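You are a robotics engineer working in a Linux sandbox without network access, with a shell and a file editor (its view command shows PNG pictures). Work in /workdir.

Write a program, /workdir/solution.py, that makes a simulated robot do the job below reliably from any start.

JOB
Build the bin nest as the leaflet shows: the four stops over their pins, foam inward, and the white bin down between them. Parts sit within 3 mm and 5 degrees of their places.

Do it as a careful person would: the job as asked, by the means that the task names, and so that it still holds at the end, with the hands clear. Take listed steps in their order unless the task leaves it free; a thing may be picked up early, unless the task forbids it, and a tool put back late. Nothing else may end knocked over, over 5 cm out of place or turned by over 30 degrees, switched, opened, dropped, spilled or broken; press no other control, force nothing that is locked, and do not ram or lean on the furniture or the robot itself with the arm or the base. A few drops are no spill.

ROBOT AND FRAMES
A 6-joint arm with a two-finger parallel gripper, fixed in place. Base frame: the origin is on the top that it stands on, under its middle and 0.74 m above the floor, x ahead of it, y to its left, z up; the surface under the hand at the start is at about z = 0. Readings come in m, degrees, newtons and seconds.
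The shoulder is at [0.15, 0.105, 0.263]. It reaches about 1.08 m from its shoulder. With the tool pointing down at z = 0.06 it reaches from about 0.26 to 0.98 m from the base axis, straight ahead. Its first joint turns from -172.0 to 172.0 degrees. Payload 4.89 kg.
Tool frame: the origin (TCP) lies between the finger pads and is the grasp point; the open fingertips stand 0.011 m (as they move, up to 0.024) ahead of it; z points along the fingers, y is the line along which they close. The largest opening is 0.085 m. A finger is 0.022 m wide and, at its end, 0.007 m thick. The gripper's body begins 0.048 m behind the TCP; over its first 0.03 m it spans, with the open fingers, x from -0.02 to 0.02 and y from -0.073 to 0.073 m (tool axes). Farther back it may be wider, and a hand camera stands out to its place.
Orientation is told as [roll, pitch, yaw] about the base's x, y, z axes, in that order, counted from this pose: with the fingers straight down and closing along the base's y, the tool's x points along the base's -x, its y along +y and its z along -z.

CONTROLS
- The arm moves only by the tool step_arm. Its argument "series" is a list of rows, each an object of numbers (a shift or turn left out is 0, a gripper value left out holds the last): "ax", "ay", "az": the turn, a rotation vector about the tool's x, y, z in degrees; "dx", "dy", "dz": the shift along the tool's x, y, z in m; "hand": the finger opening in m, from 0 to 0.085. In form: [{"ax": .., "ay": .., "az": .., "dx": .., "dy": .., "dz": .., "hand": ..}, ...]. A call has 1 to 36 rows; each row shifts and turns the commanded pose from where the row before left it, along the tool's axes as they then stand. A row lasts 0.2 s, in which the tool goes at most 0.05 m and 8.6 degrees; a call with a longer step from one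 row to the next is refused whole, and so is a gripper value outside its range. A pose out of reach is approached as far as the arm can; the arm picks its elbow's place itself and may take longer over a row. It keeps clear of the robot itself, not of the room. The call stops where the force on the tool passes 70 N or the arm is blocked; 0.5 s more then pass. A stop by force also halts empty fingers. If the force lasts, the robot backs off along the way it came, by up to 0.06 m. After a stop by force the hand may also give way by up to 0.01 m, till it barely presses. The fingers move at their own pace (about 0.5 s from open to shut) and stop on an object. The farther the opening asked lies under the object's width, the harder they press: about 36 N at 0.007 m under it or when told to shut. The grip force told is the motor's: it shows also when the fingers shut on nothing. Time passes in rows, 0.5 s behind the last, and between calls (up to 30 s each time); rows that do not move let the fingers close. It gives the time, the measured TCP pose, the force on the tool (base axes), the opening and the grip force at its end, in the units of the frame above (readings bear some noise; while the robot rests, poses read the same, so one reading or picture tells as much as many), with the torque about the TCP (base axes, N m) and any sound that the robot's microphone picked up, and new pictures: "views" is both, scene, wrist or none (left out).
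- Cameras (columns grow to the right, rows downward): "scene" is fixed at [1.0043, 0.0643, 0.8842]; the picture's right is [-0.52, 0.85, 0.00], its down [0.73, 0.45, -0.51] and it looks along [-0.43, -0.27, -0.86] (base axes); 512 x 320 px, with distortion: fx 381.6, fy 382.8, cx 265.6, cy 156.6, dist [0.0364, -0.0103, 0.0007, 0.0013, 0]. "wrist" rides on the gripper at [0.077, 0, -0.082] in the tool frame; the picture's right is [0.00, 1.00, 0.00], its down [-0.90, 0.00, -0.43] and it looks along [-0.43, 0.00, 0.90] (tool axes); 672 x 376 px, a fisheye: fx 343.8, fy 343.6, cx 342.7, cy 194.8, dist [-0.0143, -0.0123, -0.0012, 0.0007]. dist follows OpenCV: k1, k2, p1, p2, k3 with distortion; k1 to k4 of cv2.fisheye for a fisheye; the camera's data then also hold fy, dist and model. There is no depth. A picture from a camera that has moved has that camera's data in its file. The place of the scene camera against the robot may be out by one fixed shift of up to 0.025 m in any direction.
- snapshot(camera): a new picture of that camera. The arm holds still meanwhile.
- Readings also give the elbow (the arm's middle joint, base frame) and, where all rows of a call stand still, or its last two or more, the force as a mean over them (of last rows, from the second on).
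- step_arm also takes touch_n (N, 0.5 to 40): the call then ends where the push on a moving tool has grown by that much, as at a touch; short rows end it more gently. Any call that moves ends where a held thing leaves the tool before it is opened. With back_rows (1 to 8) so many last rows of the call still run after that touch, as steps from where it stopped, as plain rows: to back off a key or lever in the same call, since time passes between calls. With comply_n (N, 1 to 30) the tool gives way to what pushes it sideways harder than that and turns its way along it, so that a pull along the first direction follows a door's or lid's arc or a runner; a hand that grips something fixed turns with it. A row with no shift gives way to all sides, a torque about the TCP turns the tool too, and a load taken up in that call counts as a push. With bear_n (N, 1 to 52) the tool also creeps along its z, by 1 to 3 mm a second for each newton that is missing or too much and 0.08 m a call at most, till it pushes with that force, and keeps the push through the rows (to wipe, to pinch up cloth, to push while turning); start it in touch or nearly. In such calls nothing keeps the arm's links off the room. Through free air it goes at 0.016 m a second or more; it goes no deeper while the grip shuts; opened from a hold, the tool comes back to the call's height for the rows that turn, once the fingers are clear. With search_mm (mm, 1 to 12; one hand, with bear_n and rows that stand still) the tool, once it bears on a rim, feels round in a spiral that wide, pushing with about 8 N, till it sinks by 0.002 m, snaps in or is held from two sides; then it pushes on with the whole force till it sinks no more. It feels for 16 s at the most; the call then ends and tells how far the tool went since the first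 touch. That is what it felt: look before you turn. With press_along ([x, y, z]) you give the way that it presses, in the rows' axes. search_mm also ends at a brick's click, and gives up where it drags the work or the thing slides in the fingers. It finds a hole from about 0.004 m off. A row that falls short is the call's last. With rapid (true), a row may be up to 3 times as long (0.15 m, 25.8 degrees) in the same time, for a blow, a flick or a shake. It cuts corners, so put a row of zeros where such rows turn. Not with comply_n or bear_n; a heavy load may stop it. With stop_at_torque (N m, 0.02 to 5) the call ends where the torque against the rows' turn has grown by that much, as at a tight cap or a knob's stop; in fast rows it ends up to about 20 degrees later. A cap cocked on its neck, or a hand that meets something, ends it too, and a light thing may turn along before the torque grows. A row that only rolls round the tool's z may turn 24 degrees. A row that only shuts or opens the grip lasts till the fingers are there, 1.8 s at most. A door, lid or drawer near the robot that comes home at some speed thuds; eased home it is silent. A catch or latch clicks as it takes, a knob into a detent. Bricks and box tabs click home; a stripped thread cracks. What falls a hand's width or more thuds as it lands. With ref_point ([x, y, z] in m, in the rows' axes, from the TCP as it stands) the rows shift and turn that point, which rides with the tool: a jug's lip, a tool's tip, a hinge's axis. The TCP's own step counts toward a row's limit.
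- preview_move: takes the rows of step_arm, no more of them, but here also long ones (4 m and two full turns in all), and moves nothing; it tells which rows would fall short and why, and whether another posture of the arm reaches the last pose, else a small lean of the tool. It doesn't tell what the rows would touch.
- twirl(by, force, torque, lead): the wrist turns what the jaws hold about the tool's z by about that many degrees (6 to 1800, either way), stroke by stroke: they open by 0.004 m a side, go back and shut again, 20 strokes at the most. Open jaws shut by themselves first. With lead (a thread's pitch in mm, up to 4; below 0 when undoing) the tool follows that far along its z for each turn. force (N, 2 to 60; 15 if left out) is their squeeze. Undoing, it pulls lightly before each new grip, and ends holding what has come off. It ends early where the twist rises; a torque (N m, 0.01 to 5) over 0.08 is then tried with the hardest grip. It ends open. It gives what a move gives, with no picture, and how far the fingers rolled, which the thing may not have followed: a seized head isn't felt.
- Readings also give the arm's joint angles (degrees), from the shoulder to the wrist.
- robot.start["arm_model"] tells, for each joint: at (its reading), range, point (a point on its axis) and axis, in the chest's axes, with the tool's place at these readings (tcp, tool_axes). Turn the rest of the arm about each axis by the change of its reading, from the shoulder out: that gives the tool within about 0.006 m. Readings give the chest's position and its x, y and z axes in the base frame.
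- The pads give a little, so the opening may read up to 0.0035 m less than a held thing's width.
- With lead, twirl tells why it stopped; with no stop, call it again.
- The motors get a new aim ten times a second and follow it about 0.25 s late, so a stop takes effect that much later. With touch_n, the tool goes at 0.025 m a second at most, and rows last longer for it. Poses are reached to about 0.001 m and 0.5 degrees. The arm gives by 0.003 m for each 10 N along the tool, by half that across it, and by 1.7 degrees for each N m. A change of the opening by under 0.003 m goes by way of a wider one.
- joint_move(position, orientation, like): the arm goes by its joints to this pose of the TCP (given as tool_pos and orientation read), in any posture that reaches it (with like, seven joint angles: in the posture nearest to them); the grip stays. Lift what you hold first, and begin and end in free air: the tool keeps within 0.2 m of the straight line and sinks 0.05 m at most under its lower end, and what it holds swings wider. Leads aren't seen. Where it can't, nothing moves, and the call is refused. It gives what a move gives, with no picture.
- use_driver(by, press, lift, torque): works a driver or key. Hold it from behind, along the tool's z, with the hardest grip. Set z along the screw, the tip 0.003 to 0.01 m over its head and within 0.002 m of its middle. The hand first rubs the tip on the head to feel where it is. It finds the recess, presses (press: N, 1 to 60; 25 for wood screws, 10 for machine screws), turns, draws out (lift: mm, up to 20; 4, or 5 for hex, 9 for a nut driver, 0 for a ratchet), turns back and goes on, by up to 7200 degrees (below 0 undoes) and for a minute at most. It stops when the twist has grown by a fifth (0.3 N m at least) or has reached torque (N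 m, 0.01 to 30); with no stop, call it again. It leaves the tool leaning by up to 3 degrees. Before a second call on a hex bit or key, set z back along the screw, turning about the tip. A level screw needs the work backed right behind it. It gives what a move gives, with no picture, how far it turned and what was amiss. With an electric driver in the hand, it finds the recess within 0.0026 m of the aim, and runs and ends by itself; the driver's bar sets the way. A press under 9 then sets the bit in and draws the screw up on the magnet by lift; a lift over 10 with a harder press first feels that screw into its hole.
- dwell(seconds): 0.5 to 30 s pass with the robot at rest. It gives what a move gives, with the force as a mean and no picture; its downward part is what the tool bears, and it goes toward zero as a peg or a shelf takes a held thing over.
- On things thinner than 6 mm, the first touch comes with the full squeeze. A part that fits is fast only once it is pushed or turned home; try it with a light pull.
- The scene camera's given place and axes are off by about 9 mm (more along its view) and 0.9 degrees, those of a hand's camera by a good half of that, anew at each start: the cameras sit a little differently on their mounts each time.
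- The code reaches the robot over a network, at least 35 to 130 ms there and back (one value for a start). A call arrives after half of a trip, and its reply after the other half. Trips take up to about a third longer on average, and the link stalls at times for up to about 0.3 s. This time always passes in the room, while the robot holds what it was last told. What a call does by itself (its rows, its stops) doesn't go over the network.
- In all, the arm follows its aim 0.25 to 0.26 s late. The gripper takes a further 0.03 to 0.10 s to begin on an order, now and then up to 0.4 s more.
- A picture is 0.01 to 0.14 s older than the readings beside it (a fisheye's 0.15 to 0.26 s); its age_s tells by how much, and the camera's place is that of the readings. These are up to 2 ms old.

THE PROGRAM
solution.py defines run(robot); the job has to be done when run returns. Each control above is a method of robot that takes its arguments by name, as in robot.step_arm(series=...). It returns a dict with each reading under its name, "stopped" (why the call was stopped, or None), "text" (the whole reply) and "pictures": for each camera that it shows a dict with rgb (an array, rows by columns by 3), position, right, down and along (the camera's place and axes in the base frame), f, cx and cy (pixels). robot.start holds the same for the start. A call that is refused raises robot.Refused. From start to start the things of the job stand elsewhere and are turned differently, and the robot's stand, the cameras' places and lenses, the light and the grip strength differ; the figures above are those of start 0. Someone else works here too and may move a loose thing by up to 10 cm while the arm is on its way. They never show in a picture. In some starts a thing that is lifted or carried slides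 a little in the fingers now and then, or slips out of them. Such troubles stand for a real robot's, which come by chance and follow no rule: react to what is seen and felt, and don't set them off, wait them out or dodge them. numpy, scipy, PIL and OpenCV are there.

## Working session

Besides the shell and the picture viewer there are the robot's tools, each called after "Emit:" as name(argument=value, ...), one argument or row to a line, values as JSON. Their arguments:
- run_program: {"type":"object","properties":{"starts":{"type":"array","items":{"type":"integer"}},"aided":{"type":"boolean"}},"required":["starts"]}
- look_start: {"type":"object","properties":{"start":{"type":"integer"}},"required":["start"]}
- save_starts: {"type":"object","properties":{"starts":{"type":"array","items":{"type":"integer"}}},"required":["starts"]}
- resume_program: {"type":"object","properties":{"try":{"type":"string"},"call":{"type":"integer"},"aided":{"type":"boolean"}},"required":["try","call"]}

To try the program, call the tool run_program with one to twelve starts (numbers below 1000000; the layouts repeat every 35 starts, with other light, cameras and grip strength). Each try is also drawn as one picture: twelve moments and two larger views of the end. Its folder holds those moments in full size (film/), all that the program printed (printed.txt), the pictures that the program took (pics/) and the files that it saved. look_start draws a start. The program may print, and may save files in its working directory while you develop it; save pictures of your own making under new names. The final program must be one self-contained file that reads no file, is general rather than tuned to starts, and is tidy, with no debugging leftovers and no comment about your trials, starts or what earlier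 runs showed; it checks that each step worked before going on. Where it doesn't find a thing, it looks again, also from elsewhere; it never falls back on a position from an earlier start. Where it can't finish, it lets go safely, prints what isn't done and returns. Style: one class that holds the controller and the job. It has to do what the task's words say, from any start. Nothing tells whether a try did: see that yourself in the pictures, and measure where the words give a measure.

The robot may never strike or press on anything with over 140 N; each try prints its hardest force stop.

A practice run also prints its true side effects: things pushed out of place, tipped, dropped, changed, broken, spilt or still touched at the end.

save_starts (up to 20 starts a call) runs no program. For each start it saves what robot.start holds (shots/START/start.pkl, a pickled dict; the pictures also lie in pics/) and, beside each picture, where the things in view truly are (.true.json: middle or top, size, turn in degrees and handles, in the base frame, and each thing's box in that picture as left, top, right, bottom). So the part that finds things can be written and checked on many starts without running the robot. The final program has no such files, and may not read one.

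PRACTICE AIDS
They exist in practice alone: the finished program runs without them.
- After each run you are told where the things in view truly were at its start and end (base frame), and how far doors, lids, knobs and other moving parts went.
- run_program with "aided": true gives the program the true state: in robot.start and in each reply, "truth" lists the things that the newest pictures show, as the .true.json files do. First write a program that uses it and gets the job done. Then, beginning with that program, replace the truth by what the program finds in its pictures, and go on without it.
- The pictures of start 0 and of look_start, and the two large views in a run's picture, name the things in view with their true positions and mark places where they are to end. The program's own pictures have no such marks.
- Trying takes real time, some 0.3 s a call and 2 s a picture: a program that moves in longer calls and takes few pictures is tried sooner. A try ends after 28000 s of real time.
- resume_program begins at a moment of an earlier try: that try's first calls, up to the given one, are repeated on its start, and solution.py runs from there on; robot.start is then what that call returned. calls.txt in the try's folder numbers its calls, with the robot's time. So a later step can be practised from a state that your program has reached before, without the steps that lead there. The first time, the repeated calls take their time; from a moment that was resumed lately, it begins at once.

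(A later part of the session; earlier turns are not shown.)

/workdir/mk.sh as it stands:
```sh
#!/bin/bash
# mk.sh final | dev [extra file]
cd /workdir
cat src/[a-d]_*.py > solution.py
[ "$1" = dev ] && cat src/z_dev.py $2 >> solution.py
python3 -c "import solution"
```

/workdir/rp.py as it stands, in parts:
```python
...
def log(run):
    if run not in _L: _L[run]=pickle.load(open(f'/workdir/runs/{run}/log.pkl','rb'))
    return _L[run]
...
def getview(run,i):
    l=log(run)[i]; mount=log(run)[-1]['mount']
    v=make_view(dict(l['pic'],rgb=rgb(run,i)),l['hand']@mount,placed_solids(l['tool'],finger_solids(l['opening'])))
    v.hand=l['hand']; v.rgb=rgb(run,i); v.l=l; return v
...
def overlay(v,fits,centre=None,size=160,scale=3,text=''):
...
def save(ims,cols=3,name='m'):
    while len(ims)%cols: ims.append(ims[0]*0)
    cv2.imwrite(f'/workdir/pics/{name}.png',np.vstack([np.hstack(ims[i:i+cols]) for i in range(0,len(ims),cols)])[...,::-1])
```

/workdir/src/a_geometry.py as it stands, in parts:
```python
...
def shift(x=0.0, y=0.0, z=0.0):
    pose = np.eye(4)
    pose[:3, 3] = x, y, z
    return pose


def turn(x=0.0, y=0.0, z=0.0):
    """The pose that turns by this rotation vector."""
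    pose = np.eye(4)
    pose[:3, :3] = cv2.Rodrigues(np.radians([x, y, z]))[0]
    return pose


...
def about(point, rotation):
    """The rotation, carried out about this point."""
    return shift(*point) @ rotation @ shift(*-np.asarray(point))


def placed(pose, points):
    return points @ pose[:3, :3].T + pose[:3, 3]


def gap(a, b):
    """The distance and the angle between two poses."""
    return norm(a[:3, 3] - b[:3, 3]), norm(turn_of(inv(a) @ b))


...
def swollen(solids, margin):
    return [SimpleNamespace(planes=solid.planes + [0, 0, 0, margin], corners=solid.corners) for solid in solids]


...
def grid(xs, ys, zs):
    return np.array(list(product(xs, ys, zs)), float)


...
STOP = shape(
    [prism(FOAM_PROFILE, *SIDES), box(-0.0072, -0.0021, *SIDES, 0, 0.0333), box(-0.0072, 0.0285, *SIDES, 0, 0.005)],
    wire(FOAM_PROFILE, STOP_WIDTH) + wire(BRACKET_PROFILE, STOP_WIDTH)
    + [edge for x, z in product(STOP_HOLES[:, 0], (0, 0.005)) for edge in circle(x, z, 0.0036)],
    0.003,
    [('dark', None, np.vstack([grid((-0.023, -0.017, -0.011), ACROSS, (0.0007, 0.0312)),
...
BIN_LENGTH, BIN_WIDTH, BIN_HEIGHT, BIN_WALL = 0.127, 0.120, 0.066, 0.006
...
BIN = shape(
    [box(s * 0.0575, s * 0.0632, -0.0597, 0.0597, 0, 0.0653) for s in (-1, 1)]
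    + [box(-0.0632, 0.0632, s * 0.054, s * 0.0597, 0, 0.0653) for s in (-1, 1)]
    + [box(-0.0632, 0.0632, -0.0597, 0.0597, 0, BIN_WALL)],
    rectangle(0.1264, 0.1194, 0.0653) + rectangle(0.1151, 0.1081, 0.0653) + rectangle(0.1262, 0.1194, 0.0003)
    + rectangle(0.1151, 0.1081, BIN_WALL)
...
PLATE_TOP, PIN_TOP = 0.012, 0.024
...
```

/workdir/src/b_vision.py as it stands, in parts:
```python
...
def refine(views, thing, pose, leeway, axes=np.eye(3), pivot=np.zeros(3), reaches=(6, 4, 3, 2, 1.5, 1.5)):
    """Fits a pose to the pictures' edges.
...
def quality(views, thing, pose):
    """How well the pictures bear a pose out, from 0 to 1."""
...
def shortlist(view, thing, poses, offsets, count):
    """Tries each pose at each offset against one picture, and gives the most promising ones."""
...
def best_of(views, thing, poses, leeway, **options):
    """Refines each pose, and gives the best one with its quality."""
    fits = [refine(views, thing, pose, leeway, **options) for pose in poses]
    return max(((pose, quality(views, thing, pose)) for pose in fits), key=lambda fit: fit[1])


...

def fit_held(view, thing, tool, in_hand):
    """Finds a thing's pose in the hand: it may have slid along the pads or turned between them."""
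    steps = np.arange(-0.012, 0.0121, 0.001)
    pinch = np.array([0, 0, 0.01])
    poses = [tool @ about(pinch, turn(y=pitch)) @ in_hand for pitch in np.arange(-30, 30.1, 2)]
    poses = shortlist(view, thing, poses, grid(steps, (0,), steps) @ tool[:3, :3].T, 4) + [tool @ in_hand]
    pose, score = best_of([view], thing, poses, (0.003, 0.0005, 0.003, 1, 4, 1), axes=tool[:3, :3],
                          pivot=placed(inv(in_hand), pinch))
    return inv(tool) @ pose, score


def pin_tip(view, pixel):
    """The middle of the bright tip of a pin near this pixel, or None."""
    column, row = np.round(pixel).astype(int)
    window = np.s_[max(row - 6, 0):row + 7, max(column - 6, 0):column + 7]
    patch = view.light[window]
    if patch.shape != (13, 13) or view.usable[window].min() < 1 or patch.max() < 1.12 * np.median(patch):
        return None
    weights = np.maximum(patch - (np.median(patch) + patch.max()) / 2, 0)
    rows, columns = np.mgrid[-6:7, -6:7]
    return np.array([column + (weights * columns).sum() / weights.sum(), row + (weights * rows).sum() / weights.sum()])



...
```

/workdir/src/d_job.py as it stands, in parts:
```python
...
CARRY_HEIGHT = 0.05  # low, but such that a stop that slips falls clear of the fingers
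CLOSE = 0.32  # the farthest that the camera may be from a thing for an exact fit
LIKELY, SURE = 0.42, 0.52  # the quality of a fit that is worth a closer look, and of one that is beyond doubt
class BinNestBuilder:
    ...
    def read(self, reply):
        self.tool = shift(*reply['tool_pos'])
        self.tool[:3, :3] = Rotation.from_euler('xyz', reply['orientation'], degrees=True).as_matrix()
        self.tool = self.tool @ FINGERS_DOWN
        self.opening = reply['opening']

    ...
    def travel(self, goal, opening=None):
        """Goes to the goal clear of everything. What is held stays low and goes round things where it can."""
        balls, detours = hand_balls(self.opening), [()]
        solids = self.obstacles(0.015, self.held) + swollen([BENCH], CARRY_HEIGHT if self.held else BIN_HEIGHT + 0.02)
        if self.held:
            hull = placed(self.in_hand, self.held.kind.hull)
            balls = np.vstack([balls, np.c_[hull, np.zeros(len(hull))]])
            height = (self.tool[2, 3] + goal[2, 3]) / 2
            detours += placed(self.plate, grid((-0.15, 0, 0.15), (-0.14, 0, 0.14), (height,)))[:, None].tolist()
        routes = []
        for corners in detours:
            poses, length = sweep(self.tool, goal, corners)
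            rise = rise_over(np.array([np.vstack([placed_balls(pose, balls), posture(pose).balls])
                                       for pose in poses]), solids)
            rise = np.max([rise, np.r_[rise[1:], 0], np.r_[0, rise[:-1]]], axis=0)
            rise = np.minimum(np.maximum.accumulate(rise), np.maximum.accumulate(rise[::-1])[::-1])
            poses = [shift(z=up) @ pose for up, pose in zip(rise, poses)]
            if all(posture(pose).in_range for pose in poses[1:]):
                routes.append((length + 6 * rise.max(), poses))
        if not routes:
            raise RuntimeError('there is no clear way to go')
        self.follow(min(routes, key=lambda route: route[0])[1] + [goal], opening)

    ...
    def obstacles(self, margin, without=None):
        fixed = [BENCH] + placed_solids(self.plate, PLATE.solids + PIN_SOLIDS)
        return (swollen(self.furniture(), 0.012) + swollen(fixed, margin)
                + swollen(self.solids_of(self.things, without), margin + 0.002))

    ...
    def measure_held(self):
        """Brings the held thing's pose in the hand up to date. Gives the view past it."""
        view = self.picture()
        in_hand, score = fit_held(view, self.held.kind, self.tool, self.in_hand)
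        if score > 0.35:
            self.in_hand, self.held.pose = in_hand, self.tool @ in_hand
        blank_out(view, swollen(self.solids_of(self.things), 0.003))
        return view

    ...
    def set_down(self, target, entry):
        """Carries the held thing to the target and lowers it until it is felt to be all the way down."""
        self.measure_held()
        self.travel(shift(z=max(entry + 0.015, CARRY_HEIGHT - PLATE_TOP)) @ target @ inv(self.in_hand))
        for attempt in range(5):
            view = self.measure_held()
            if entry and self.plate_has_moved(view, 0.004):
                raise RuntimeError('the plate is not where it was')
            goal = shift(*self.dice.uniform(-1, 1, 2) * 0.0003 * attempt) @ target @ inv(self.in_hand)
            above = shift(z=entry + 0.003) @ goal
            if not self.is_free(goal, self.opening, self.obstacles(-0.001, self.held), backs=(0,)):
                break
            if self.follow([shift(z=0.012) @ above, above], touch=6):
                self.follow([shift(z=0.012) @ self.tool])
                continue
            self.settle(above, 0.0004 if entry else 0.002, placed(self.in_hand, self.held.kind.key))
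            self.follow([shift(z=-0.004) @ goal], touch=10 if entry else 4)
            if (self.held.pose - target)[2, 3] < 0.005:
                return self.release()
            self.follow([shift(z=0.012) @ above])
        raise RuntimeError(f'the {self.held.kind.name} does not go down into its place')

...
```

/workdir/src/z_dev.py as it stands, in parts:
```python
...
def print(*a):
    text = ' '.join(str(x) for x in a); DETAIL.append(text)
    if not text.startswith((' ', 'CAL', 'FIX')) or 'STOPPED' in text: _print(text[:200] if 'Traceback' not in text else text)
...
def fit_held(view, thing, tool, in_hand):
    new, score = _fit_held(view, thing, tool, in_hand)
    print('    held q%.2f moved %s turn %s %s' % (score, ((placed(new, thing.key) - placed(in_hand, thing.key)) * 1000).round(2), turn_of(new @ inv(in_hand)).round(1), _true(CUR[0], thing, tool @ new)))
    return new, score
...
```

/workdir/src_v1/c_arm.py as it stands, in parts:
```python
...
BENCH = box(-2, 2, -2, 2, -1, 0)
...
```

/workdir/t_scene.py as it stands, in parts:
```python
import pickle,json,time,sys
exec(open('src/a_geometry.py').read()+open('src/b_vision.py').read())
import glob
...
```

```bash
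cd /workdir && cut -c1-200 runs/011_start1/detail.txt | grep -v "rej\|SEATED\|plate n1" | sed -n 1,140p
```

```text
 pic 0 call 3 t=3 tool (0.4753 -0.1853 0.3312 yaw 180.0 tilt 0.0)
 pic 1 call 5 t=9 tool (0.6471 -0.2027 0.1823 yaw -75.0 tilt 0.2)
 pic 2 call 7 t=14 tool (0.4779 -0.1822 0.1785 yaw -165.0 tilt 18.2)
 pic 3 call 9 t=20 tool (0.6417 -0.2262 0.1775 yaw 90.2 tilt 18.0)
 pic 4 call 11 t=26 tool (0.4582 -0.1892 0.1824 yaw -0.2 tilt 0.2)
CAL tips [8, 8, 4, 6, 1] ok 26 median 0.18
    add stop pic 1 q0.74 d0.29 upright (0.7575 -0.2171 0.0001 yaw 114.9 tilt 0.9)  ERR -0.5 0.6 0.1 yaw 0.9 (true tilt 1)
    add stop pic 1 q0.75 d0.37 upright (0.9029 -0.1676 0.0002 yaw -95.6 tilt 1.1)  ERR -0.3 -0.3 0.2 yaw -0.6 (true tilt 1)
    add stop pic 1 q0.46 d0.35 upright (0.7434 -0.0567 0.0000 yaw 54.5 tilt 0.4)  ERR 0.5 1.2 0.0 yaw 0.5 (true tilt 1)
    add stop pic 2 q0.72 d0.35 upright (0.3750 0.0115 0.0002 yaw -22.8 tilt 1.1)  ERR -0.3 -0.5 0.2 yaw -0.8 (true tilt 1)
    add stop pic 3 q0.70 d0.30 upright (0.7575 -0.2173 0.0001 yaw 114.9 tilt 0.6)  ERR -0.4 0.5 0.1 yaw 0.9 (true tilt 1)
    add stop pic 3 q0.61 d0.32 upright (0.7430 -0.0574 0.0000 yaw 54.3 tilt 0.4)  ERR -0.1 0.5 0.0 yaw 0.3 (true tilt 1)
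FIX plate (0.5500 -0.1899 0.0000 yaw 0.0 tilt 0.0) 0.05 leaflet (0.4602 -0.5085 0.0000 yaw -174.7 tilt 0.0) mount [   1.27  -30.49 -107.23] [-0.5  -0.2  -0.07]
 pic 5 call 13 t=45 tool (0.2610 -0.2026 0.1702 yaw -44.9 tilt 0.2)
    add bin pic 5 q0.80 d0.25 upright (0.2936 -0.2656 -0.0001 yaw 28.0 tilt 0.8)  ERR -1.0 0.4 -0.1 yaw -0.0 (true tilt 0)
 pic 6 call 15 t=53 tool (0.3591 0.0171 0.1360 yaw -15.0 tilt 0.3)
    add stop pic 6 q0.71 d0.23 upright (0.3751 0.0122 0.0003 yaw -21.8 tilt 0.9)  ERR -0.2 0.2 0.3 yaw 0.2 (true tilt 1)
  plan cost 21 grip 0 w0.0284 back 0.0115 open 0.054 tool (0.3650 0.0150 0.0271 yaw -17.8 tilt 5.3) roll 170 -> (0.6434 -0.1898 0.0120 yaw 0.0 tilt 0.0) entry 0.012 [0.3s]
 pic 7 call 18 t=60 tool (0.3612 0.0107 0.0964 yaw -17.8 tilt 5.3)
    add stop pic 7 q0.69 d0.19 upright (0.3753 0.0116 0.0005 yaw -21.2 tilt 1.1)  ERR -0.0 -0.2 0.5 yaw 0.8 (true tilt 1)
  plan cost 21 grip 0 w0.0284 back 0.0115 open 0.054 tool (0.3652 0.0146 0.0273 yaw -17.2 tilt 4.8) roll 170 -> (0.6434 -0.1898 0.0120 yaw 0.0 tilt 0.0) entry 0.012 [0.4s]
  grasped call 25 opening 0.0291
 pic 8 call 26 t=72 tool (0.3648 0.0142 0.0435 yaw -17.3 tilt 4.6)
    held q0.72 moved [ 0.02  0.24 -0.99] turn [-0.2  0.2 -0.1] ERR -0.3 -0.4 -0.3 yaw -0.2 (true tilt 4)
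 pic 9 call 28 t=80 tool (0.6324 -0.1890 0.0760 yaw 0.2 tilt 0.4)
    held q0.34 moved [-3.66  0.41 19.81] turn [ -0.2 -17.5   0.7] ERR 4.5 -0.2 7.4 yaw -0.3 (true tilt 1)
  TOUCH call 29 off [-0.8  0.4 21.2] [0.3, 0.0, 0.5]
 pic 10 call 31 t=83 tool (0.6335 -0.1898 0.0855 yaw 0.2 tilt 0.3)
    held q0.31 moved [-3.44  0.31 19.48] turn [ -0.1 -17.4   0.6] ERR 4.7 0.0 7.1 yaw -0.3 (true tilt 1)
  TOUCH call 32 off [1.8 0.7 9.6] [0.3, -0.2, 0.3]
 pic 11 call 34 t=88 tool (0.6344 -0.1892 0.0746 yaw -0.3 tilt 0.6)
    held q0.33 moved [-4.21  0.59 21.85] turn [ -0.3 -23.4   0.6] ERR 6.7 -0.7 6.4 yaw -0.8 (true tilt 1)
  TOUCH call 35 off [ 1.2 -0.1  9.2] [-0.1, -0.7, 0.7]
 pic 12 call 37 t=92 tool (0.6333 -0.1895 0.0745 yaw 0.2 tilt 0.1)
    held q0.33 moved [-3.26  0.2  19.77] turn [ -0.  -16.4   0.7] ERR 4.3 0.2 6.7 yaw -0.5 (true tilt 2)
  TOUCH call 38 off [-0.6  0.7 20.6] [0.0, -0.3, 0.7]
 pic 13 call 40 t=96 tool (0.6335 -0.1898 0.0852 yaw 0.2 tilt 0.1)
    held q0.32 moved [-3.25  0.14 20.01] turn [  0.  -16.1   0.6] ERR 4.4 -0.0 7.1 yaw -0.4 (true tilt 2)
  TOUCH call 41 off [ 0.7 -0.2  8.9] [3.4, 0.9, 0.4]
Setback: the stop does not go down into its place.
 pic 14 call 43 t=100 tool (0.6340 -0.1906 0.0745 yaw -0.1 tilt 0.5)
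    held q0.32 moved [-4.11  0.19 21.77] turn [ -0.  -23.2   0.3] ERR 6.6 0.3 6.5 yaw -0.1 (true tilt 1)
  TOUCH call 44 off [ 0.9  0.2 75.3] [1.8, 0.7, 0.2]
  released call 46
 pic 15 call 49 t=109 tool (0.5080 -0.1807 0.1711 yaw -15.1 tilt 19.8)
  plan cost 7 grip 0 w0.0284 back 0.0115 open 0.054 tool (0.7371 -0.0656 0.0269 yaw 54.3 tilt 0.4) roll 109 -> (0.5499 -0.1000 0.0120 yaw 90.0 tilt 0.0) entry 0.012 [0.2s]
 pic 16 call 52 t=118 tool (0.7362 -0.0643 0.0981 yaw 54.4 tilt 0.7)
    add stop pic 16 q0.69 d0.27 upright (0.9036 -0.1676 0.0001 yaw -95.9 tilt 1.3)  ERR 0.5 -0.2 0.1 yaw -0.9 (true tilt 1)
    add stop pic 16 q0.77 d0.19 upright (0.7434 -0.0573 0.0005 yaw 54.1 tilt 1.4)  ERR 0.2 0.4 0.4 yaw 0.1 (true tilt 1)
  plan cost 7 grip 0 w0.0284 back 0.0115 open 0.054 tool (0.7372 -0.0659 0.0272 yaw 54.1 tilt 1.4) roll 108 -> (0.5499 -0.1000 0.0120 yaw 90.0 tilt 0.0) entry 0.012 [0.2s]
  grasped call 59 opening 0.0289
 pic 17 call 60 t=129 tool (0.7380 -0.0655 0.0442 yaw 54.2 tilt 1.5)
    held q0.72 moved [-0.72  0.28  0.54] turn [-0.   0.7  0.1] ERR 0.6 -0.0 -0.3 yaw 0.1 (true tilt 1)
   STOPPED 61 stopped in row 8: the held thing left the tool; the commanded pose is now the measured one [-0.1, 0.0, -0.4]
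Setback: the stop slipped out of the fingers.
 pic 18 call 65 t=139 tool (0.5194 -0.2211 0.1689 yaw 45.3 tilt 20.3)
 pic 19 call 67 t=145 tool (0.6558 -0.0767 0.1702 yaw 89.7 tilt 0.4)
    add stop pic 19 q0.71 d0.27 upright (0.7397 -0.0577 0.0002 yaw 55.2 tilt 1.0)  ERR -0.5 0.0 0.2 yaw 0.2 (true tilt 1)
  plan cost 7 grip 0 w0.0284 back 0.0115 open 0.054 tool (0.7618 -0.2266 0.0270 yaw 114.9 tilt 0.6) roll 37 -> (0.5499 -0.1000 0.0120 yaw 90.0 tilt 0.0) entry 0.012 [0.2s]
 pic 20 call 70 t=154 tool (0.7640 -0.2266 0.0958 yaw 115.1 tilt 0.8)
    add stop pic 20 q0.71 d0.19 upright (0.7573 -0.2172 0.0003 yaw 114.4 tilt 0.8)  ERR -0.6 0.6 0.3 yaw 0.4 (true tilt 1)
    add stop pic 20 q0.69 d0.25 upright (0.9032 -0.1678 0.0003 yaw -95.3 tilt 1.5)  ERR 0.1 -0.3 0.3 yaw -0.3 (true tilt 1)
  plan cost 6 grip 0 w0.0284 back 0.0115 open 0.054 tool (0.7617 -0.2266 0.0272 yaw 114.4 tilt 0.8) roll 37 -> (0.5499 -0.1000 0.0120 yaw 90.0 tilt 0.0) entry 0.012 [0.3s]
  grasped call 77 opening 0.0287
 pic 21 call 78 t=163 tool (0.7619 -0.2267 0.0455 yaw 114.6 tilt 0.8)
    held q0.66 moved [0.85 0.16 0.37] turn [-0.1  0.8  0. ] ERR 0.5 0.1 0.1 yaw -0.4 (true tilt 1)
 pic 22 call 80 t=169 tool (0.5508 -0.1107 0.0785 yaw 89.9 tilt 0.7)
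    held q0.71 moved [ 0.26  0.08 -0.25] turn [-0.   1.2 -0. ] ERR 0.1 0.7 0.8 yaw -0.1 (true tilt 1)
  NOTOUCH call 81 off [ 0.2 -0.   0.2] [0.4, -0.4, -0.9]
  settle 0 calls miss [0.2  0.11 0.33] ang 0.35
  TOUCH call 82 off [ 0.7 -0.1  4.1] [0.1, 0.8, 0.5]
  released call 84
 pic 23 call 87 t=180 tool (0.5283 -0.2288 0.1734 yaw 59.8 tilt 19.6)
  plan cost 13 grip 0 w0.0284 back 0.0115 open 0.054 tool (0.7337 -0.0663 0.0270 yaw 55.2 tilt 1.0) roll 107 -> (0.4566 -0.1900 0.0120 yaw -180.0 tilt 0.0) entry 0.012 [0.2s]
 pic 24 call 90 t=190 tool (0.7330 -0.0668 0.0967 yaw 55.4 tilt 1.1)
    add stop pic 24 q0.80 d0.19 upright (0.7400 -0.0574 -0.0002 yaw 55.6 tilt 2.9)  ERR -0.5 -0.1 -0.2 yaw 0.6 (true tilt 1)
    add stop pic 24 q0.69 d0.27 upright (0.9030 -0.1673 0.0000 yaw -96.2 tilt 1.2)  ERR 0.0 0.0 0.0 yaw -1.2 (true tilt 1)
  plan cost 14 grip 0 w0.0284 back 0.0115 open 0.054 tool (0.7336 -0.0668 0.0262 yaw 55.6 tilt 2.9) roll 106 -> (0.4566 -0.1900 0.0120 yaw -180.0 tilt 0.0) entry 0.012 [0.2s]
  grasped call 94 opening 0.0289
 pic 25 call 95 t=199 tool (0.7335 -0.0671 0.0441 yaw 55.5 tilt 2.9)
    held q0.77 moved [-0.33  0.24 -0.95] turn [ 0.1 -0.6  0.1] ERR 0.5 0.3 -0.3 yaw 0.4 (true tilt 1)
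 pic 26 call 97 t=208 tool (0.4678 -0.1908 0.0766 yaw -179.9 tilt 0.8)
    held q0.50 moved [ 0.81  0.32 -1.21] turn [-0.   2.2  0. ] ERR -0.3 0.8 0.5 yaw -0.0 (true tilt 1)
  NOTOUCH call 98 off [-0.5  0.6 -0.8] [0.0, 0.5, -0.4]
  settle 10 calls miss [ 0.32 -0.26 -0.35] ang 0.59
  TOUCH call 109 off [-0.2  0.5  4.2] [-0.7, 0.0, 1.7]
  released call 111
 pic 27 call 114 t=227 tool (0.5920 -0.1799 0.1727 yaw -164.7 tilt 20.1)
  plan cost 11 grip 0 w0.0284 back 0.0115 open 0.054 tool (0.9041 -0.1568 0.0268 yaw -96.2 tilt 1.2) roll -103 -> (0.5500 -0.2798 0.0120 yaw -90.0 tilt 0.0) entry 0.012 [0.3s]
 pic 28 call 117 t=234 tool (0.9056 -0.1565 0.0971 yaw -96.3 tilt 1.2)
    add stop pic 28 q0.70 d0.19 upright (0.9032 -0.1682 0.0005 yaw -94.4 tilt 1.2)  ERR 0.2 -0.9 0.5 yaw 0.6 (true tilt 1)
  plan cost 10 grip 0 w0.0284 back 0.0115 open 0.054 tool (0.9040 -0.1577 0.0273 yaw -94.4 tilt 1.2) roll -105 -> (0.5500 -0.2798 0.0120 yaw -90.0 tilt 0.0) entry 0.012 [0.3s]
  grasped call 123 opening 0.0286
 pic 29 call 124 t=245 tool (0.9048 -0.1570 0.0439 yaw -94.7 tilt 1.1)
    held q0.70 moved [-0.3   0.26 -0.31] turn [-0.   0.5  0.1] ERR -0.2 0.3 0.3 yaw 0.2 (true tilt 1)
   STOPPED 125 stopped in row 10: the held thing left the tool; the commanded pose is now the measured one [0.0, 0.6, -0.7]
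Setback: the stop slipped out of the fingers.
 pic 30 call 129 t=256 tool (0.5506 -0.1469 0.1703 yaw -90.2 tilt 20.1)
    add bin pic 30 q0.70 d0.38 upright (0.2950 -0.2657 0.0004 yaw 28.0 tilt 0.3)  ERR 0.1 0.2 0.4 yaw -0.0 (true tilt 0)
    add stop pic 30 q0.66 d0.41 right side (0.8615 -0.1793 0.0141 yaw -87.3 tilt 90.0)  ERR -1.5 0.9 -0.9 yaw -1.3 (true tilt 90)
 pic 31 call 131 t=263 tool (0.8438 -0.1616 0.1336 yaw -74.8 tilt 0.4)
    add stop pic 31 q0.74 d0.21 right side (0.8624 -0.1800 0.0141 yaw -86.7 tilt 89.5)  ERR -0.5 0.0 -0.8 yaw -0.7 (true tilt 90)
  plan cost 311 grip 53 w0.0265 back 0.0180 open 0.052 tool (0.8308 -0.1663 0.0286 yaw -176.6 tilt 37.0) roll -26 -> (0.6469 -0.1253 0.0120 yaw -60.0 tilt 0.0) entry 0.000 [3.8s]
 pic 32 call 134 t=275 tool (0.7893 -0.1683 0.0855 yaw -177.0 tilt 37.1)
    add stop pic 32 q0.66 d0.21 right side (0.8633 -0.1794 0.0137 yaw -87.1 tilt 89.8)  ERR 0.3 0.7 -1.3 yaw -1.1 (true tilt 90)
  plan cost 310 grip 53 w0.0265 back 0.0180 open 0.052 tool (0.8315 -0.1657 0.0280 yaw -177.3 tilt 37.7) roll -25 -> (0.6469 -0.1253 0.0120 yaw -60.0 tilt 0.0) entry 0.000 [4.8s]
  grasped call 140 opening 0.0269
 pic 33 call 141 t=288 tool (0.8332 -0.1664 0.0467 yaw -177.4 tilt 37.9)
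    held q0.68 moved [ 0.66  0.4  -1.13] turn [ 0.3 -0.2  0.5] ERR -0.1 0.6 -0.2 yaw -0.5 (true tilt 90)
   STOPPED 142 stopped in row 21: the held thing left the tool; the commanded pose is now the measured one [-0.7, 0.8, 0.5]
Setback: the stop slipped out of the fingers.
 pic 34 call 146 t=301 tool (0.5934 -0.1895 0.1711 yaw -179.9 tilt 20.2)
    add stop pic 34 q0.69 d0.29 upright (0.6710 -0.1330 0.0119 yaw -61.3 tilt 0.2)  ERR -0.0 1.0 -0.1 yaw 0.7 (true tilt 1)
  plan cost 8 grip 0 w0.0284 back 0.0115 open 0.054 tool (0.6662 -0.1243 0.0388 yaw -61.3 tilt 0.2) roll -143 -> (0.5500 -0.2798 0.0120 yaw -90.0 tilt 0.0) entry 0.012 [0.2s]
 pic 35 call 149 t=310 tool (0.6661 -0.1256 0.1089 yaw -61.5 tilt 0.4)
    add stop pic 35 q0.68 d0.19 upright (0.6715 -0.1345 0.0124 yaw -62.3 tilt 1.3)  ERR 0.3 -0.1 0.4 yaw -0.3 (true tilt 1)
  plan cost 5 grip 0 w0.0284 back 0.0115 open 0.054 tool (0.6666 -0.1250 0.0391 yaw -62.3 tilt 1.3) roll -141 -> (0.5500 -0.2798 0.0120 yaw -90.0 tilt 0.0) entry 0.012 [0.3s]
  grasped call 154 opening 0.0292
 pic 36 call 155 t=319 tool (0.6676 -0.1247 0.0566 yaw -62.0 tilt 1.5)
    held q0.76 moved [-0.24  0.56  0.5 ] turn [-0.1 -0.1  0.5] ERR -0.0 0.2 0.4 yaw 0.5 (true tilt 1)
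 pic 37 call 157 t=324 tool (0.5497 -0.2696 0.0798 yaw -89.5 tilt 0.1)
    held q0.59 moved [ 0.06  0.02 -0.1 ] turn [0.  0.4 0. ] ERR -0.7 -0.3 0.3 yaw 0.0 (true tilt 1)
  NOTOUCH call 158 off [-0.8  1.2 -0.8] [0.3, 0.4, -0.6]
  settle 5 calls miss [0.15 0.3  0.16] ang 0.37
  TOUCH call 164 off [-0.5 -0.1  4. ] [0.2, -0.4, -0.6]
  released call 166
 pic 38 call 169 t=340 tool (0.5372 -0.1491 0.1718 yaw -75.3 tilt 20.1)
    add bin pic 38 q0.71 d0.38 upright (0.2952 -0.2654 0.0004 yaw 27.8 tilt 0.3)  ERR 0.2 0.4 0.4 yaw -0.2 (true tilt 0)
 pic 39 call 171 t=346 tool (0.2960 -0.2653 0.1544 yaw -119.5 tilt 0.1)
    add bin pic 39 q0.71 d0.25 upright (0.2945 -0.2655 -0.0000 yaw 27.9 tilt 0.2)  ERR -0.5 0.4 -0.0 yaw -0.1 (true tilt 0)
  plan cost 8 grip 0 w0.0060 back 0.0120 open 0.032 tool (0.3212 -0.3160 0.0659 yaw -152.1 tilt 0.2) roll -97 -> (0.5500 -0.1899 0.0120 yaw 0.0 tilt 0.0) entry 0.034 [0.0s]
 pic 40 call 174 t=352 tool (0.3222 -0.3166 0.1347 yaw -152.3 tilt 0.3)
    add bin pic 40 q0.71 d0.24 upright (0.2944 -0.2650 -0.0001 yaw 28.1 tilt 0.6)  ERR -0.3 0.7 -0.1 yaw 0.1 (true tilt 0)
  plan cost 8 grip 0 w0.0060 back 0.0120 open 0.032 tool (0.3218 -0.3158 0.0653 yaw -151.9 tilt 0.6) roll -97 -> (0.5500 -0.1899 0.0120 yaw 0.0 tilt 0.0) entry 0.034 [0.0s]
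  grasped call 178 opening 0.0061
 pic 41 call 179 t=358 tool (0.3201 -0.3163 0.0848 yaw -152.0 tilt 0.3)
    held q0.62 moved [ 0.37 -0.1  -0.26] turn [ 0.3  0.2 -0. ] ERR 0.0 0.1 0.4 yaw 0.0 (true tilt 0)
 pic 42 call 181 t=364 tool (0.5519 -0.2455 0.1249 yaw -179.7 tilt 0.4)
    held q0.63 moved [0.04 0.01 0.15] turn [-0.1  0.  -0.1] ERR 0.3 0.8 0.4 yaw 0.5 (true tilt 0)
  NOTOUCH call 182 off [-1.2 -0.3  0.2] [0.2, 0.1, -2.7]
```

```bash
cd /workdir && cat > v3.py <<'EOF'
from rp import *
run='011_start1'; ims=[]
for i in (8,9,13):
    v=getview(run,i); l=v.l
    ims.append(overlay(v,[(STOP,l['tool']@l['in_hand'])],l['tool'][:3,3],210,2,text=f'{i}'))
    t=[t for t in l['truth'] if 'stop' in t['name']]; t=min(t,key=lambda t:norm(l['tool'][:3,3]-t['centre'])); print(t, placed(l['tool']@l['in_hand'],np.array([0,0,.017])))
save(ims)
EOF
python3 v3.py; for r in runs/011_*; do echo $r; grep "held q" $r/detail.txt | awk '{print}' | cut -c1-110 | awk '{q=substr($2,2)+0; if (q<0.55) print}'; grep CAL $r/detail.txt; done; grep -h "settle" runs/011_*/detail.txt | awk '{print $2}' | sort -n | uniq -c
```

```text
{'name': 'padded stop', 'centre': [0.375, 0.012, 0.035], 'size': [0.057, 0.029, 0.034], 'yaw': -17.0, 'tilt': 4, 'foot_top_z': [0.016, 0.053]} [0.37480548 0.01188718 0.03377677]
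{'name': 'padded stop', 'centre': [0.64, -0.189, 0.043], 'size': [0.057, 0.029, 0.034], 'yaw': 0.0, 'tilt': 1, 'foot_top_z': [0.025, 0.06]} [ 0.64239727 -0.18909825  0.06698609]
{'name': 'padded stop', 'centre': [0.641, -0.19, 0.052], 'size': [0.057, 0.029, 0.034], 'yaw': 0.0, 'tilt': 2, 'foot_top_z': [0.034, 0.07]} [ 0.64346602 -0.18997732  0.07615276]
runs/011_start1
    held q0.34 moved [-3.66  0.41 19.81] turn [ -0.2 -17.5   0.7] ERR 4.5 -0.2 7.4 yaw -0.3 (true tilt 1)
    held q0.31 moved [-3.44  0.31 19.48] turn [ -0.1 -17.4   0.6] ERR 4.7 0.0 7.1 yaw -0.3 (true tilt 1)
    held q0.33 moved [-4.21  0.59 21.85] turn [ -0.3 -23.4   0.6] ERR 6.7 -0.7 6.4 yaw -0.8 (true tilt 1)
    held q0.33 moved [-3.26  0.2  19.77] turn [ -0.  -16.4   0.7] ERR 4.3 0.2 6.7 yaw -0.5 (true tilt 2)
    held q0.32 moved [-3.25  0.14 20.01] turn [  0.  -16.1   0.6] ERR 4.4 -0.0 7.1 yaw -0.4 (true tilt 2)
    held q0.32 moved [-4.11  0.19 21.77] turn [ -0.  -23.2   0.3] ERR 6.6 0.3 6.5 yaw -0.1 (true tilt 1)
    held q0.50 moved [ 0.81  0.32 -1.21] turn [-0.   2.2  0. ] ERR -0.3 0.8 0.5 yaw -0.0 (true tilt 1)
CAL tips [8, 8, 4, 6, 1] ok 26 median 0.18
runs/011_start2
    held q0.42 moved [-3.32  0.01  3.95] turn [ -0.  -11.5  -0.2] ERR -0.1 0.1 -2.0 yaw 0.2 (true tilt 1)
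    held q0.52 moved [ 3.54  0.03 -4.17] turn [-0.1 11.6 -0. ] ERR 0.7 -0.5 0.5 yaw -0.3 (true tilt 10)
CAL tips [8, 8, 2, 6, 4] ok 26 median 0.19
runs/011_start3
CAL tips [8, 6, 5, 6, 8] ok 32 median 0.19
runs/011_start4
CAL tips [8, 8, 4, 6, 6] ok 31 median 0.21
runs/011_start5
    held q0.54 moved [ 0.55  0.18 -0.18] turn [-0.1  0.7  0.3] ERR -0.2 0.1 0.5 yaw -0.1 (true tilt 1)
    held q0.44 moved [-0.5   0.07 -0.41] turn [-0.   0.3  0. ] ERR 0.6 -0.3 -0.1 yaw -0.1 (true tilt 1)
    held q0.35 moved [ 0.25 -0.01 -0.28] turn [-0.   0.4 -0. ] ERR 0.1 0.3 0.4 yaw 0.0 (true tilt 1)
    held q0.51 moved [0.72 0.04 0.26] turn [0.  1.6 0. ] ERR -0.3 0.1 -0.2 yaw -0.1 (true tilt 1)
CAL tips [8, 6, 2, 6, 6] ok 27 median 0.18
runs/011_start6
    held q0.51 moved [ 0.32  0.22 -0.81] turn [-0.2  2.   0.1] ERR -0.2 -0.4 0.2 yaw 0.4 (true tilt 1)
CAL tips [8, 8, 5, 6, 5] ok 27 median 0.14
     10 0
      6 1
      4 2
      2 3
      1 5
      4 7
      3 8
      1 10
```

View /workdir/pics/m.png

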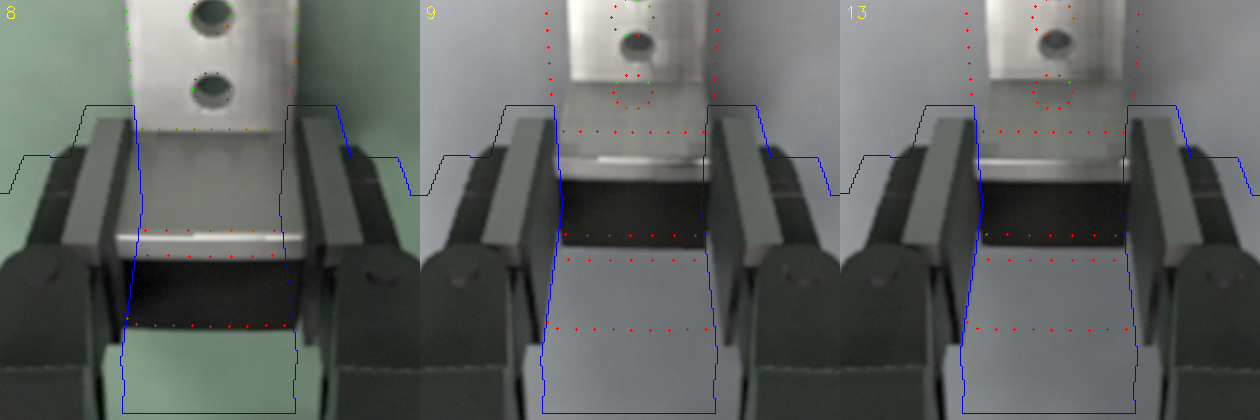

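```bash
cd /workdir && cat > hl.py <<'EOF'
from rp import *
def held_pics(run):
    return [i for i,l in enumerate(log(run)) if l['held']]
def true_of(l,kind,pose):
    c=placed(pose,np.array([0,0,.017 if kind is STOP else .033]))
    ts=[t for t in l['truth'] if kind.name in t['name']]
    t=min(ts,key=lambda t:norm(c-t['centre'])); return (c-t['centre'])*1000,t
if __name__=='__main__':
    ims=[]
    for run in sys.argv[2:]:
        for i in held_pics(run):
            v=getview(run,i); l=v.l; kind=STOP if l['held']=='stop' else BIN
            ih,q=fit_held(v,kind,l['tool'],l['in_hand']); p=l['tool']@ih
            e,t=true_of(l,kind,p); te=np.degrees(np.arccos(min(1,p[2,2])))-t['tilt']
            bad=q<float(sys.argv[1]) or norm(e)>1.6 or abs(te)>3
            if bad:
                print(run,i,l['held'],'q%.2f'%q,e.round(1),'tilt err %.1f'%te)
                ims.append(overlay(v,[(kind,p)],placed(l['tool'],np.array([0.0,0,0.02])),210,2,text=f'{run} {i} q{q:.2f}'))
    if ims: save(ims[:9])
EOF
python3 hl.py 0.53 011_start2 011_start5 011_start6 011_start1
```

```text
011_start2 14 stop q0.42 [-0.1  0.1 -2. ] tilt err 10.2
011_start2 15 stop q0.52 [ 0.7 -0.5  0.5] tilt err 1.6
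011_start5 16 stop q0.44 [ 0.6 -0.3 -0.1] tilt err 0.6
011_start5 17 stop q0.35 [0.1 0.3 0.4] tilt err -0.8
011_start5 20 stop q0.51 [-0.3  0.1 -0.2] tilt err 1.8
011_start6 16 stop q0.51 [-0.2 -0.4  0.2] tilt err 1.3
011_start1 9 stop q0.34 [ 4.5 -0.2  7.4] tilt err 16.1
011_start1 10 stop q0.31 [4.7 0.  7.1] tilt err 16.3
011_start1 11 stop q0.33 [ 6.7 -0.7  6.4] tilt err 22.8
011_start1 12 stop q0.33 [4.3 0.2 6.7] tilt err 14.2
011_start1 13 stop q0.32 [ 4.4 -0.   7.1] tilt err 14.0
011_start1 14 stop q0.32 [6.6 0.3 6.5] tilt err 22.2
011_start1 26 stop q0.50 [-0.3  0.8  0.5] tilt err 1.4
```

View /workdir/pics/m.png

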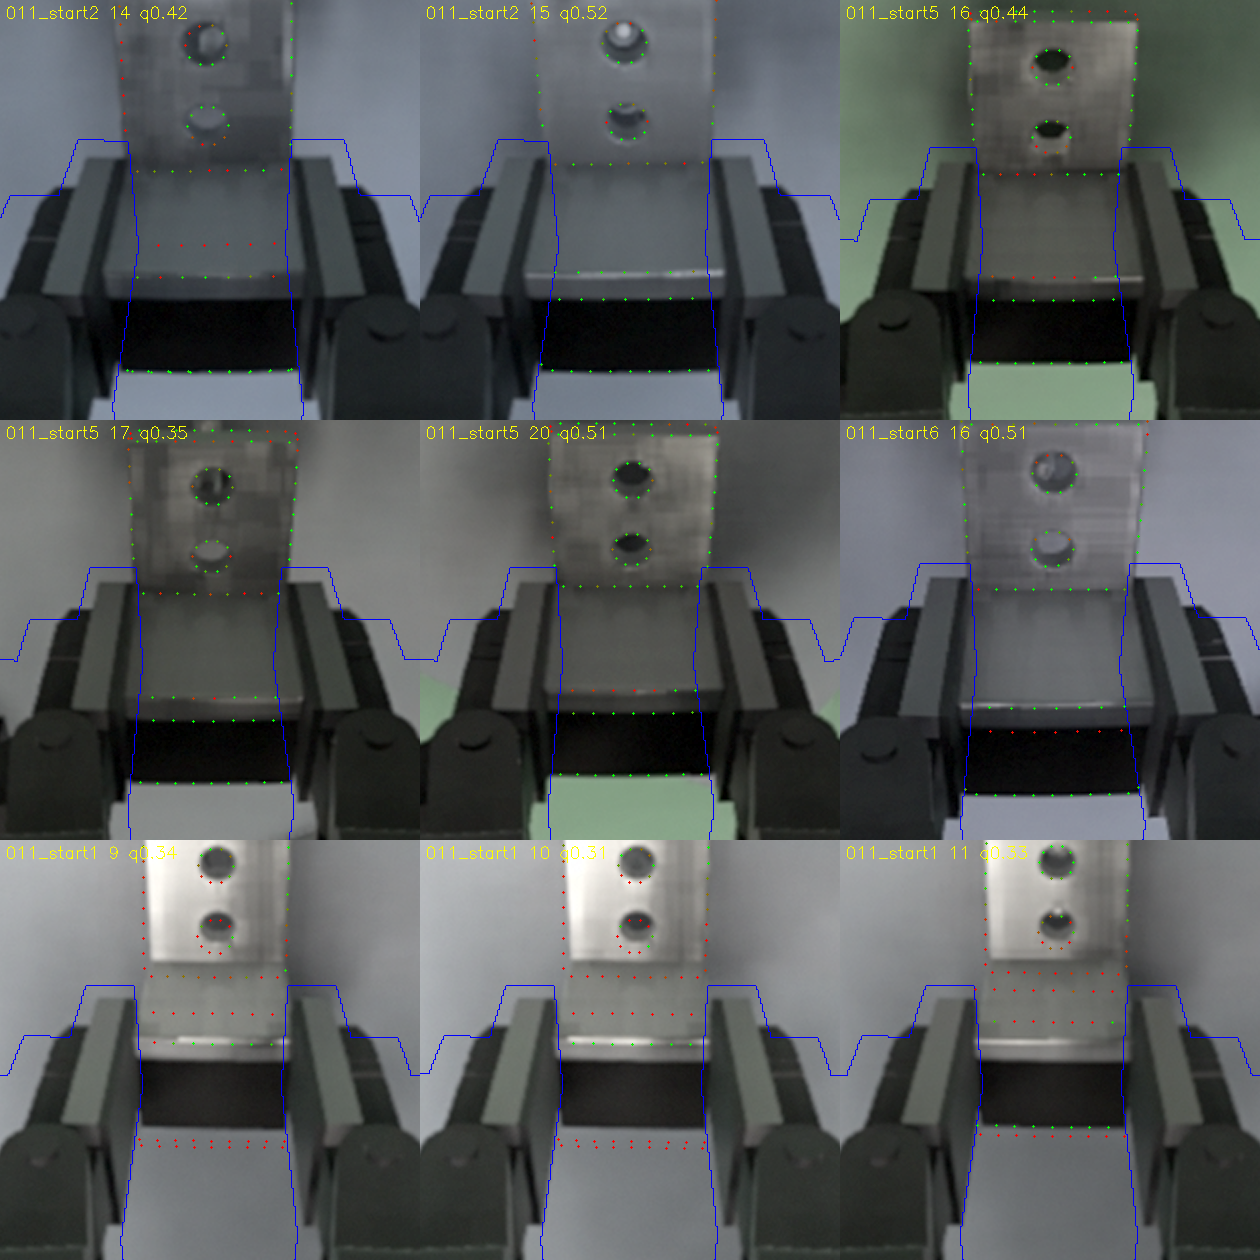

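```bash
cd /workdir && cat > v4.py <<'EOF'
from hl import *
def cands(view, thing, tool, in_hand):
    pinch = np.array([0, 0, 0.01])
    poses = [tool @ shift(z=slide) @ about(pinch, turn(y=pitch)) @ in_hand
             for slide in (0, 0.012, 0.024) for pitch in np.arange(-30, 30.1, 2)]
    offsets = grid(np.arange(-0.012, 0.0121, 0.001), (0,), np.arange(-0.006, 0.0061, 0.001)) @ tool[:3, :3].T
    return [tool@in_hand]+shortlist(view, thing, poses, offsets, 6)
res={}
for run in sys.argv[1:]:
    for i in held_pics(run):
        v=getview(run,i); l=v.l; kind=STOP if l['held']=='stop' else BIN
        out=[]
        for name,patches in (('all',kind.patches),('foam',kind.patches[:1]),('none',[])):
            k=SimpleNamespace(**{**vars(kind),'patches':patches})
            fits=[refine([v],k,p,(0.003, 0.0005, 0.003, 1, 4, 1), axes=l['tool'][:3, :3],pivot=placed(inv(l['in_hand']), np.array([0,0,.01]))) for p in cands(v,k,l['tool'],l['in_hand'])]
            qs=np.array([quality([v],k,p) for p in fits]); j=qs.argmax(); p=fits[j]
            e,t=true_of(l,kind,p); te=np.degrees(np.arccos(min(1,p[2,2])))-t['tilt']
            other=[q for q,f in zip(qs,fits) if gap(f,p)[0]>0.002 or gap(f,p)[1]>4]
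            res.setdefault(name,[]).append((qs[j],max(other,default=0),norm(e),abs(te)))
            if norm(e)>1.6 or abs(te)>3: print(run,i,name,'q%.2f same %.2f'%(qs[j],qs[0]),e.round(1),'%.1f'%te)
for n,r in res.items():
    r=np.array(r); print(n,len(r),'q min/med %.2f %.2f'%(r[:,0].min(),np.median(r[:,0])),'margin min/10%% %.2f %.2f'%((r[:,0]-r[:,1]).min(),np.percentile(r[:,0]-r[:,1],10)),'rival max %.2f'%r[:,1].max(),'err',r[:,2:].mean(0).round(2))
EOF
time python3 v4.py 011_start1 011_start2 011_start3 011_start4 011_start5 011_start6
```

```text
011_start2 14 all q0.42 same 0.40 [-0.1  0.1 -2. ] 10.2
011_start2 29 none q0.73 same 0.66 [-0.1  0.5  4.9] -0.5
011_start6 28 none q0.75 same 0.67 [ 0.2 -0.4  3.4] -0.1
all 73 q min/med 0.35 0.66 margin min/10% 0.02 0.10 rival max 0.57 err [0.71 0.88]
foam 73 q min/med 0.57 0.70 margin min/10% 0.07 0.15 rival max 0.57 err [0.69 0.74]
none 73 q min/med 0.60 0.74 margin min/10% 0.02 0.12 rival max 0.70 err [0.78 0.74]
real	1m22.562s
user	1m23.186s
sys	0m0.732s
```

```bash
cd /workdir && python3 - <<'EOF'
p='src/b_vision.py'; s=open(p).read()
a=s.index("def fit_held("); b=s.index("def pin_tip(")
s=s[:a]+'''def fit_held(view, thing, tool, in_hand):
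    """Finds a thing's pose in the hand: it may have slid along the pads or turned between them."""
    matt = SimpleNamespace(**{**vars(thing), 'patches': [patch for patch in thing.patches if patch[1] is None]})
    pinch = np.array([0, 0, 0.01])
    poses = [tool @ shift(z=slide) @ about(pinch, turn(y=pitch)) @ in_hand
             for slide, pitch in product((-0.012, 0, 0.012, 0.024), range(-30, 31, 2))]
    offsets = grid(np.linspace(-0.012, 0.012, 25), (0,), np.linspace(-0.006, 0.006, 13)) @ tool[:3, :3].T
    pose, score = best_of([view], matt, shortlist(view, matt, poses, offsets, 6) + [tool @ in_hand],
                          (0.003, 0.0005, 0.003, 1, 4, 1), axes=tool[:3, :3], pivot=placed(inv(in_hand), pinch))
    return inv(tool) @ pose, score


'''+s[b:]
open(p,'w').write(s)
p='src/d_job.py'; s=open(p).read()
s=s.replace("if score > 0.35:\n            self.in_hand, self.held.pose","if score > LIKELY:\n            self.in_hand, self.held.pose")
s=s.replace("solids = self.obstacles(0.015, self.held) + swollen([BENCH], CARRY_HEIGHT if self.held else BIN_HEIGHT + 0.02)","margin, height = (SLIDE, CARRY_HEIGHT) if self.held else (0.015, BIN_HEIGHT + 0.02)\n        solids = self.obstacles(margin, self.held) + swollen([BENCH], height)")
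s=s.replace("max(entry + 0.015, CARRY_HEIGHT - PLATE_TOP)","max(entry + SLIDE, CARRY_HEIGHT - PLATE_TOP)")
s=s.replace("CLOSE = 0.32","SLIDE = 0.025  # how far a thing can slide down the fingers and still be held\nCLOSE = 0.32")
open(p,'w').write(s)
EOF
./mk.sh dev
```

```text
(no output)
```

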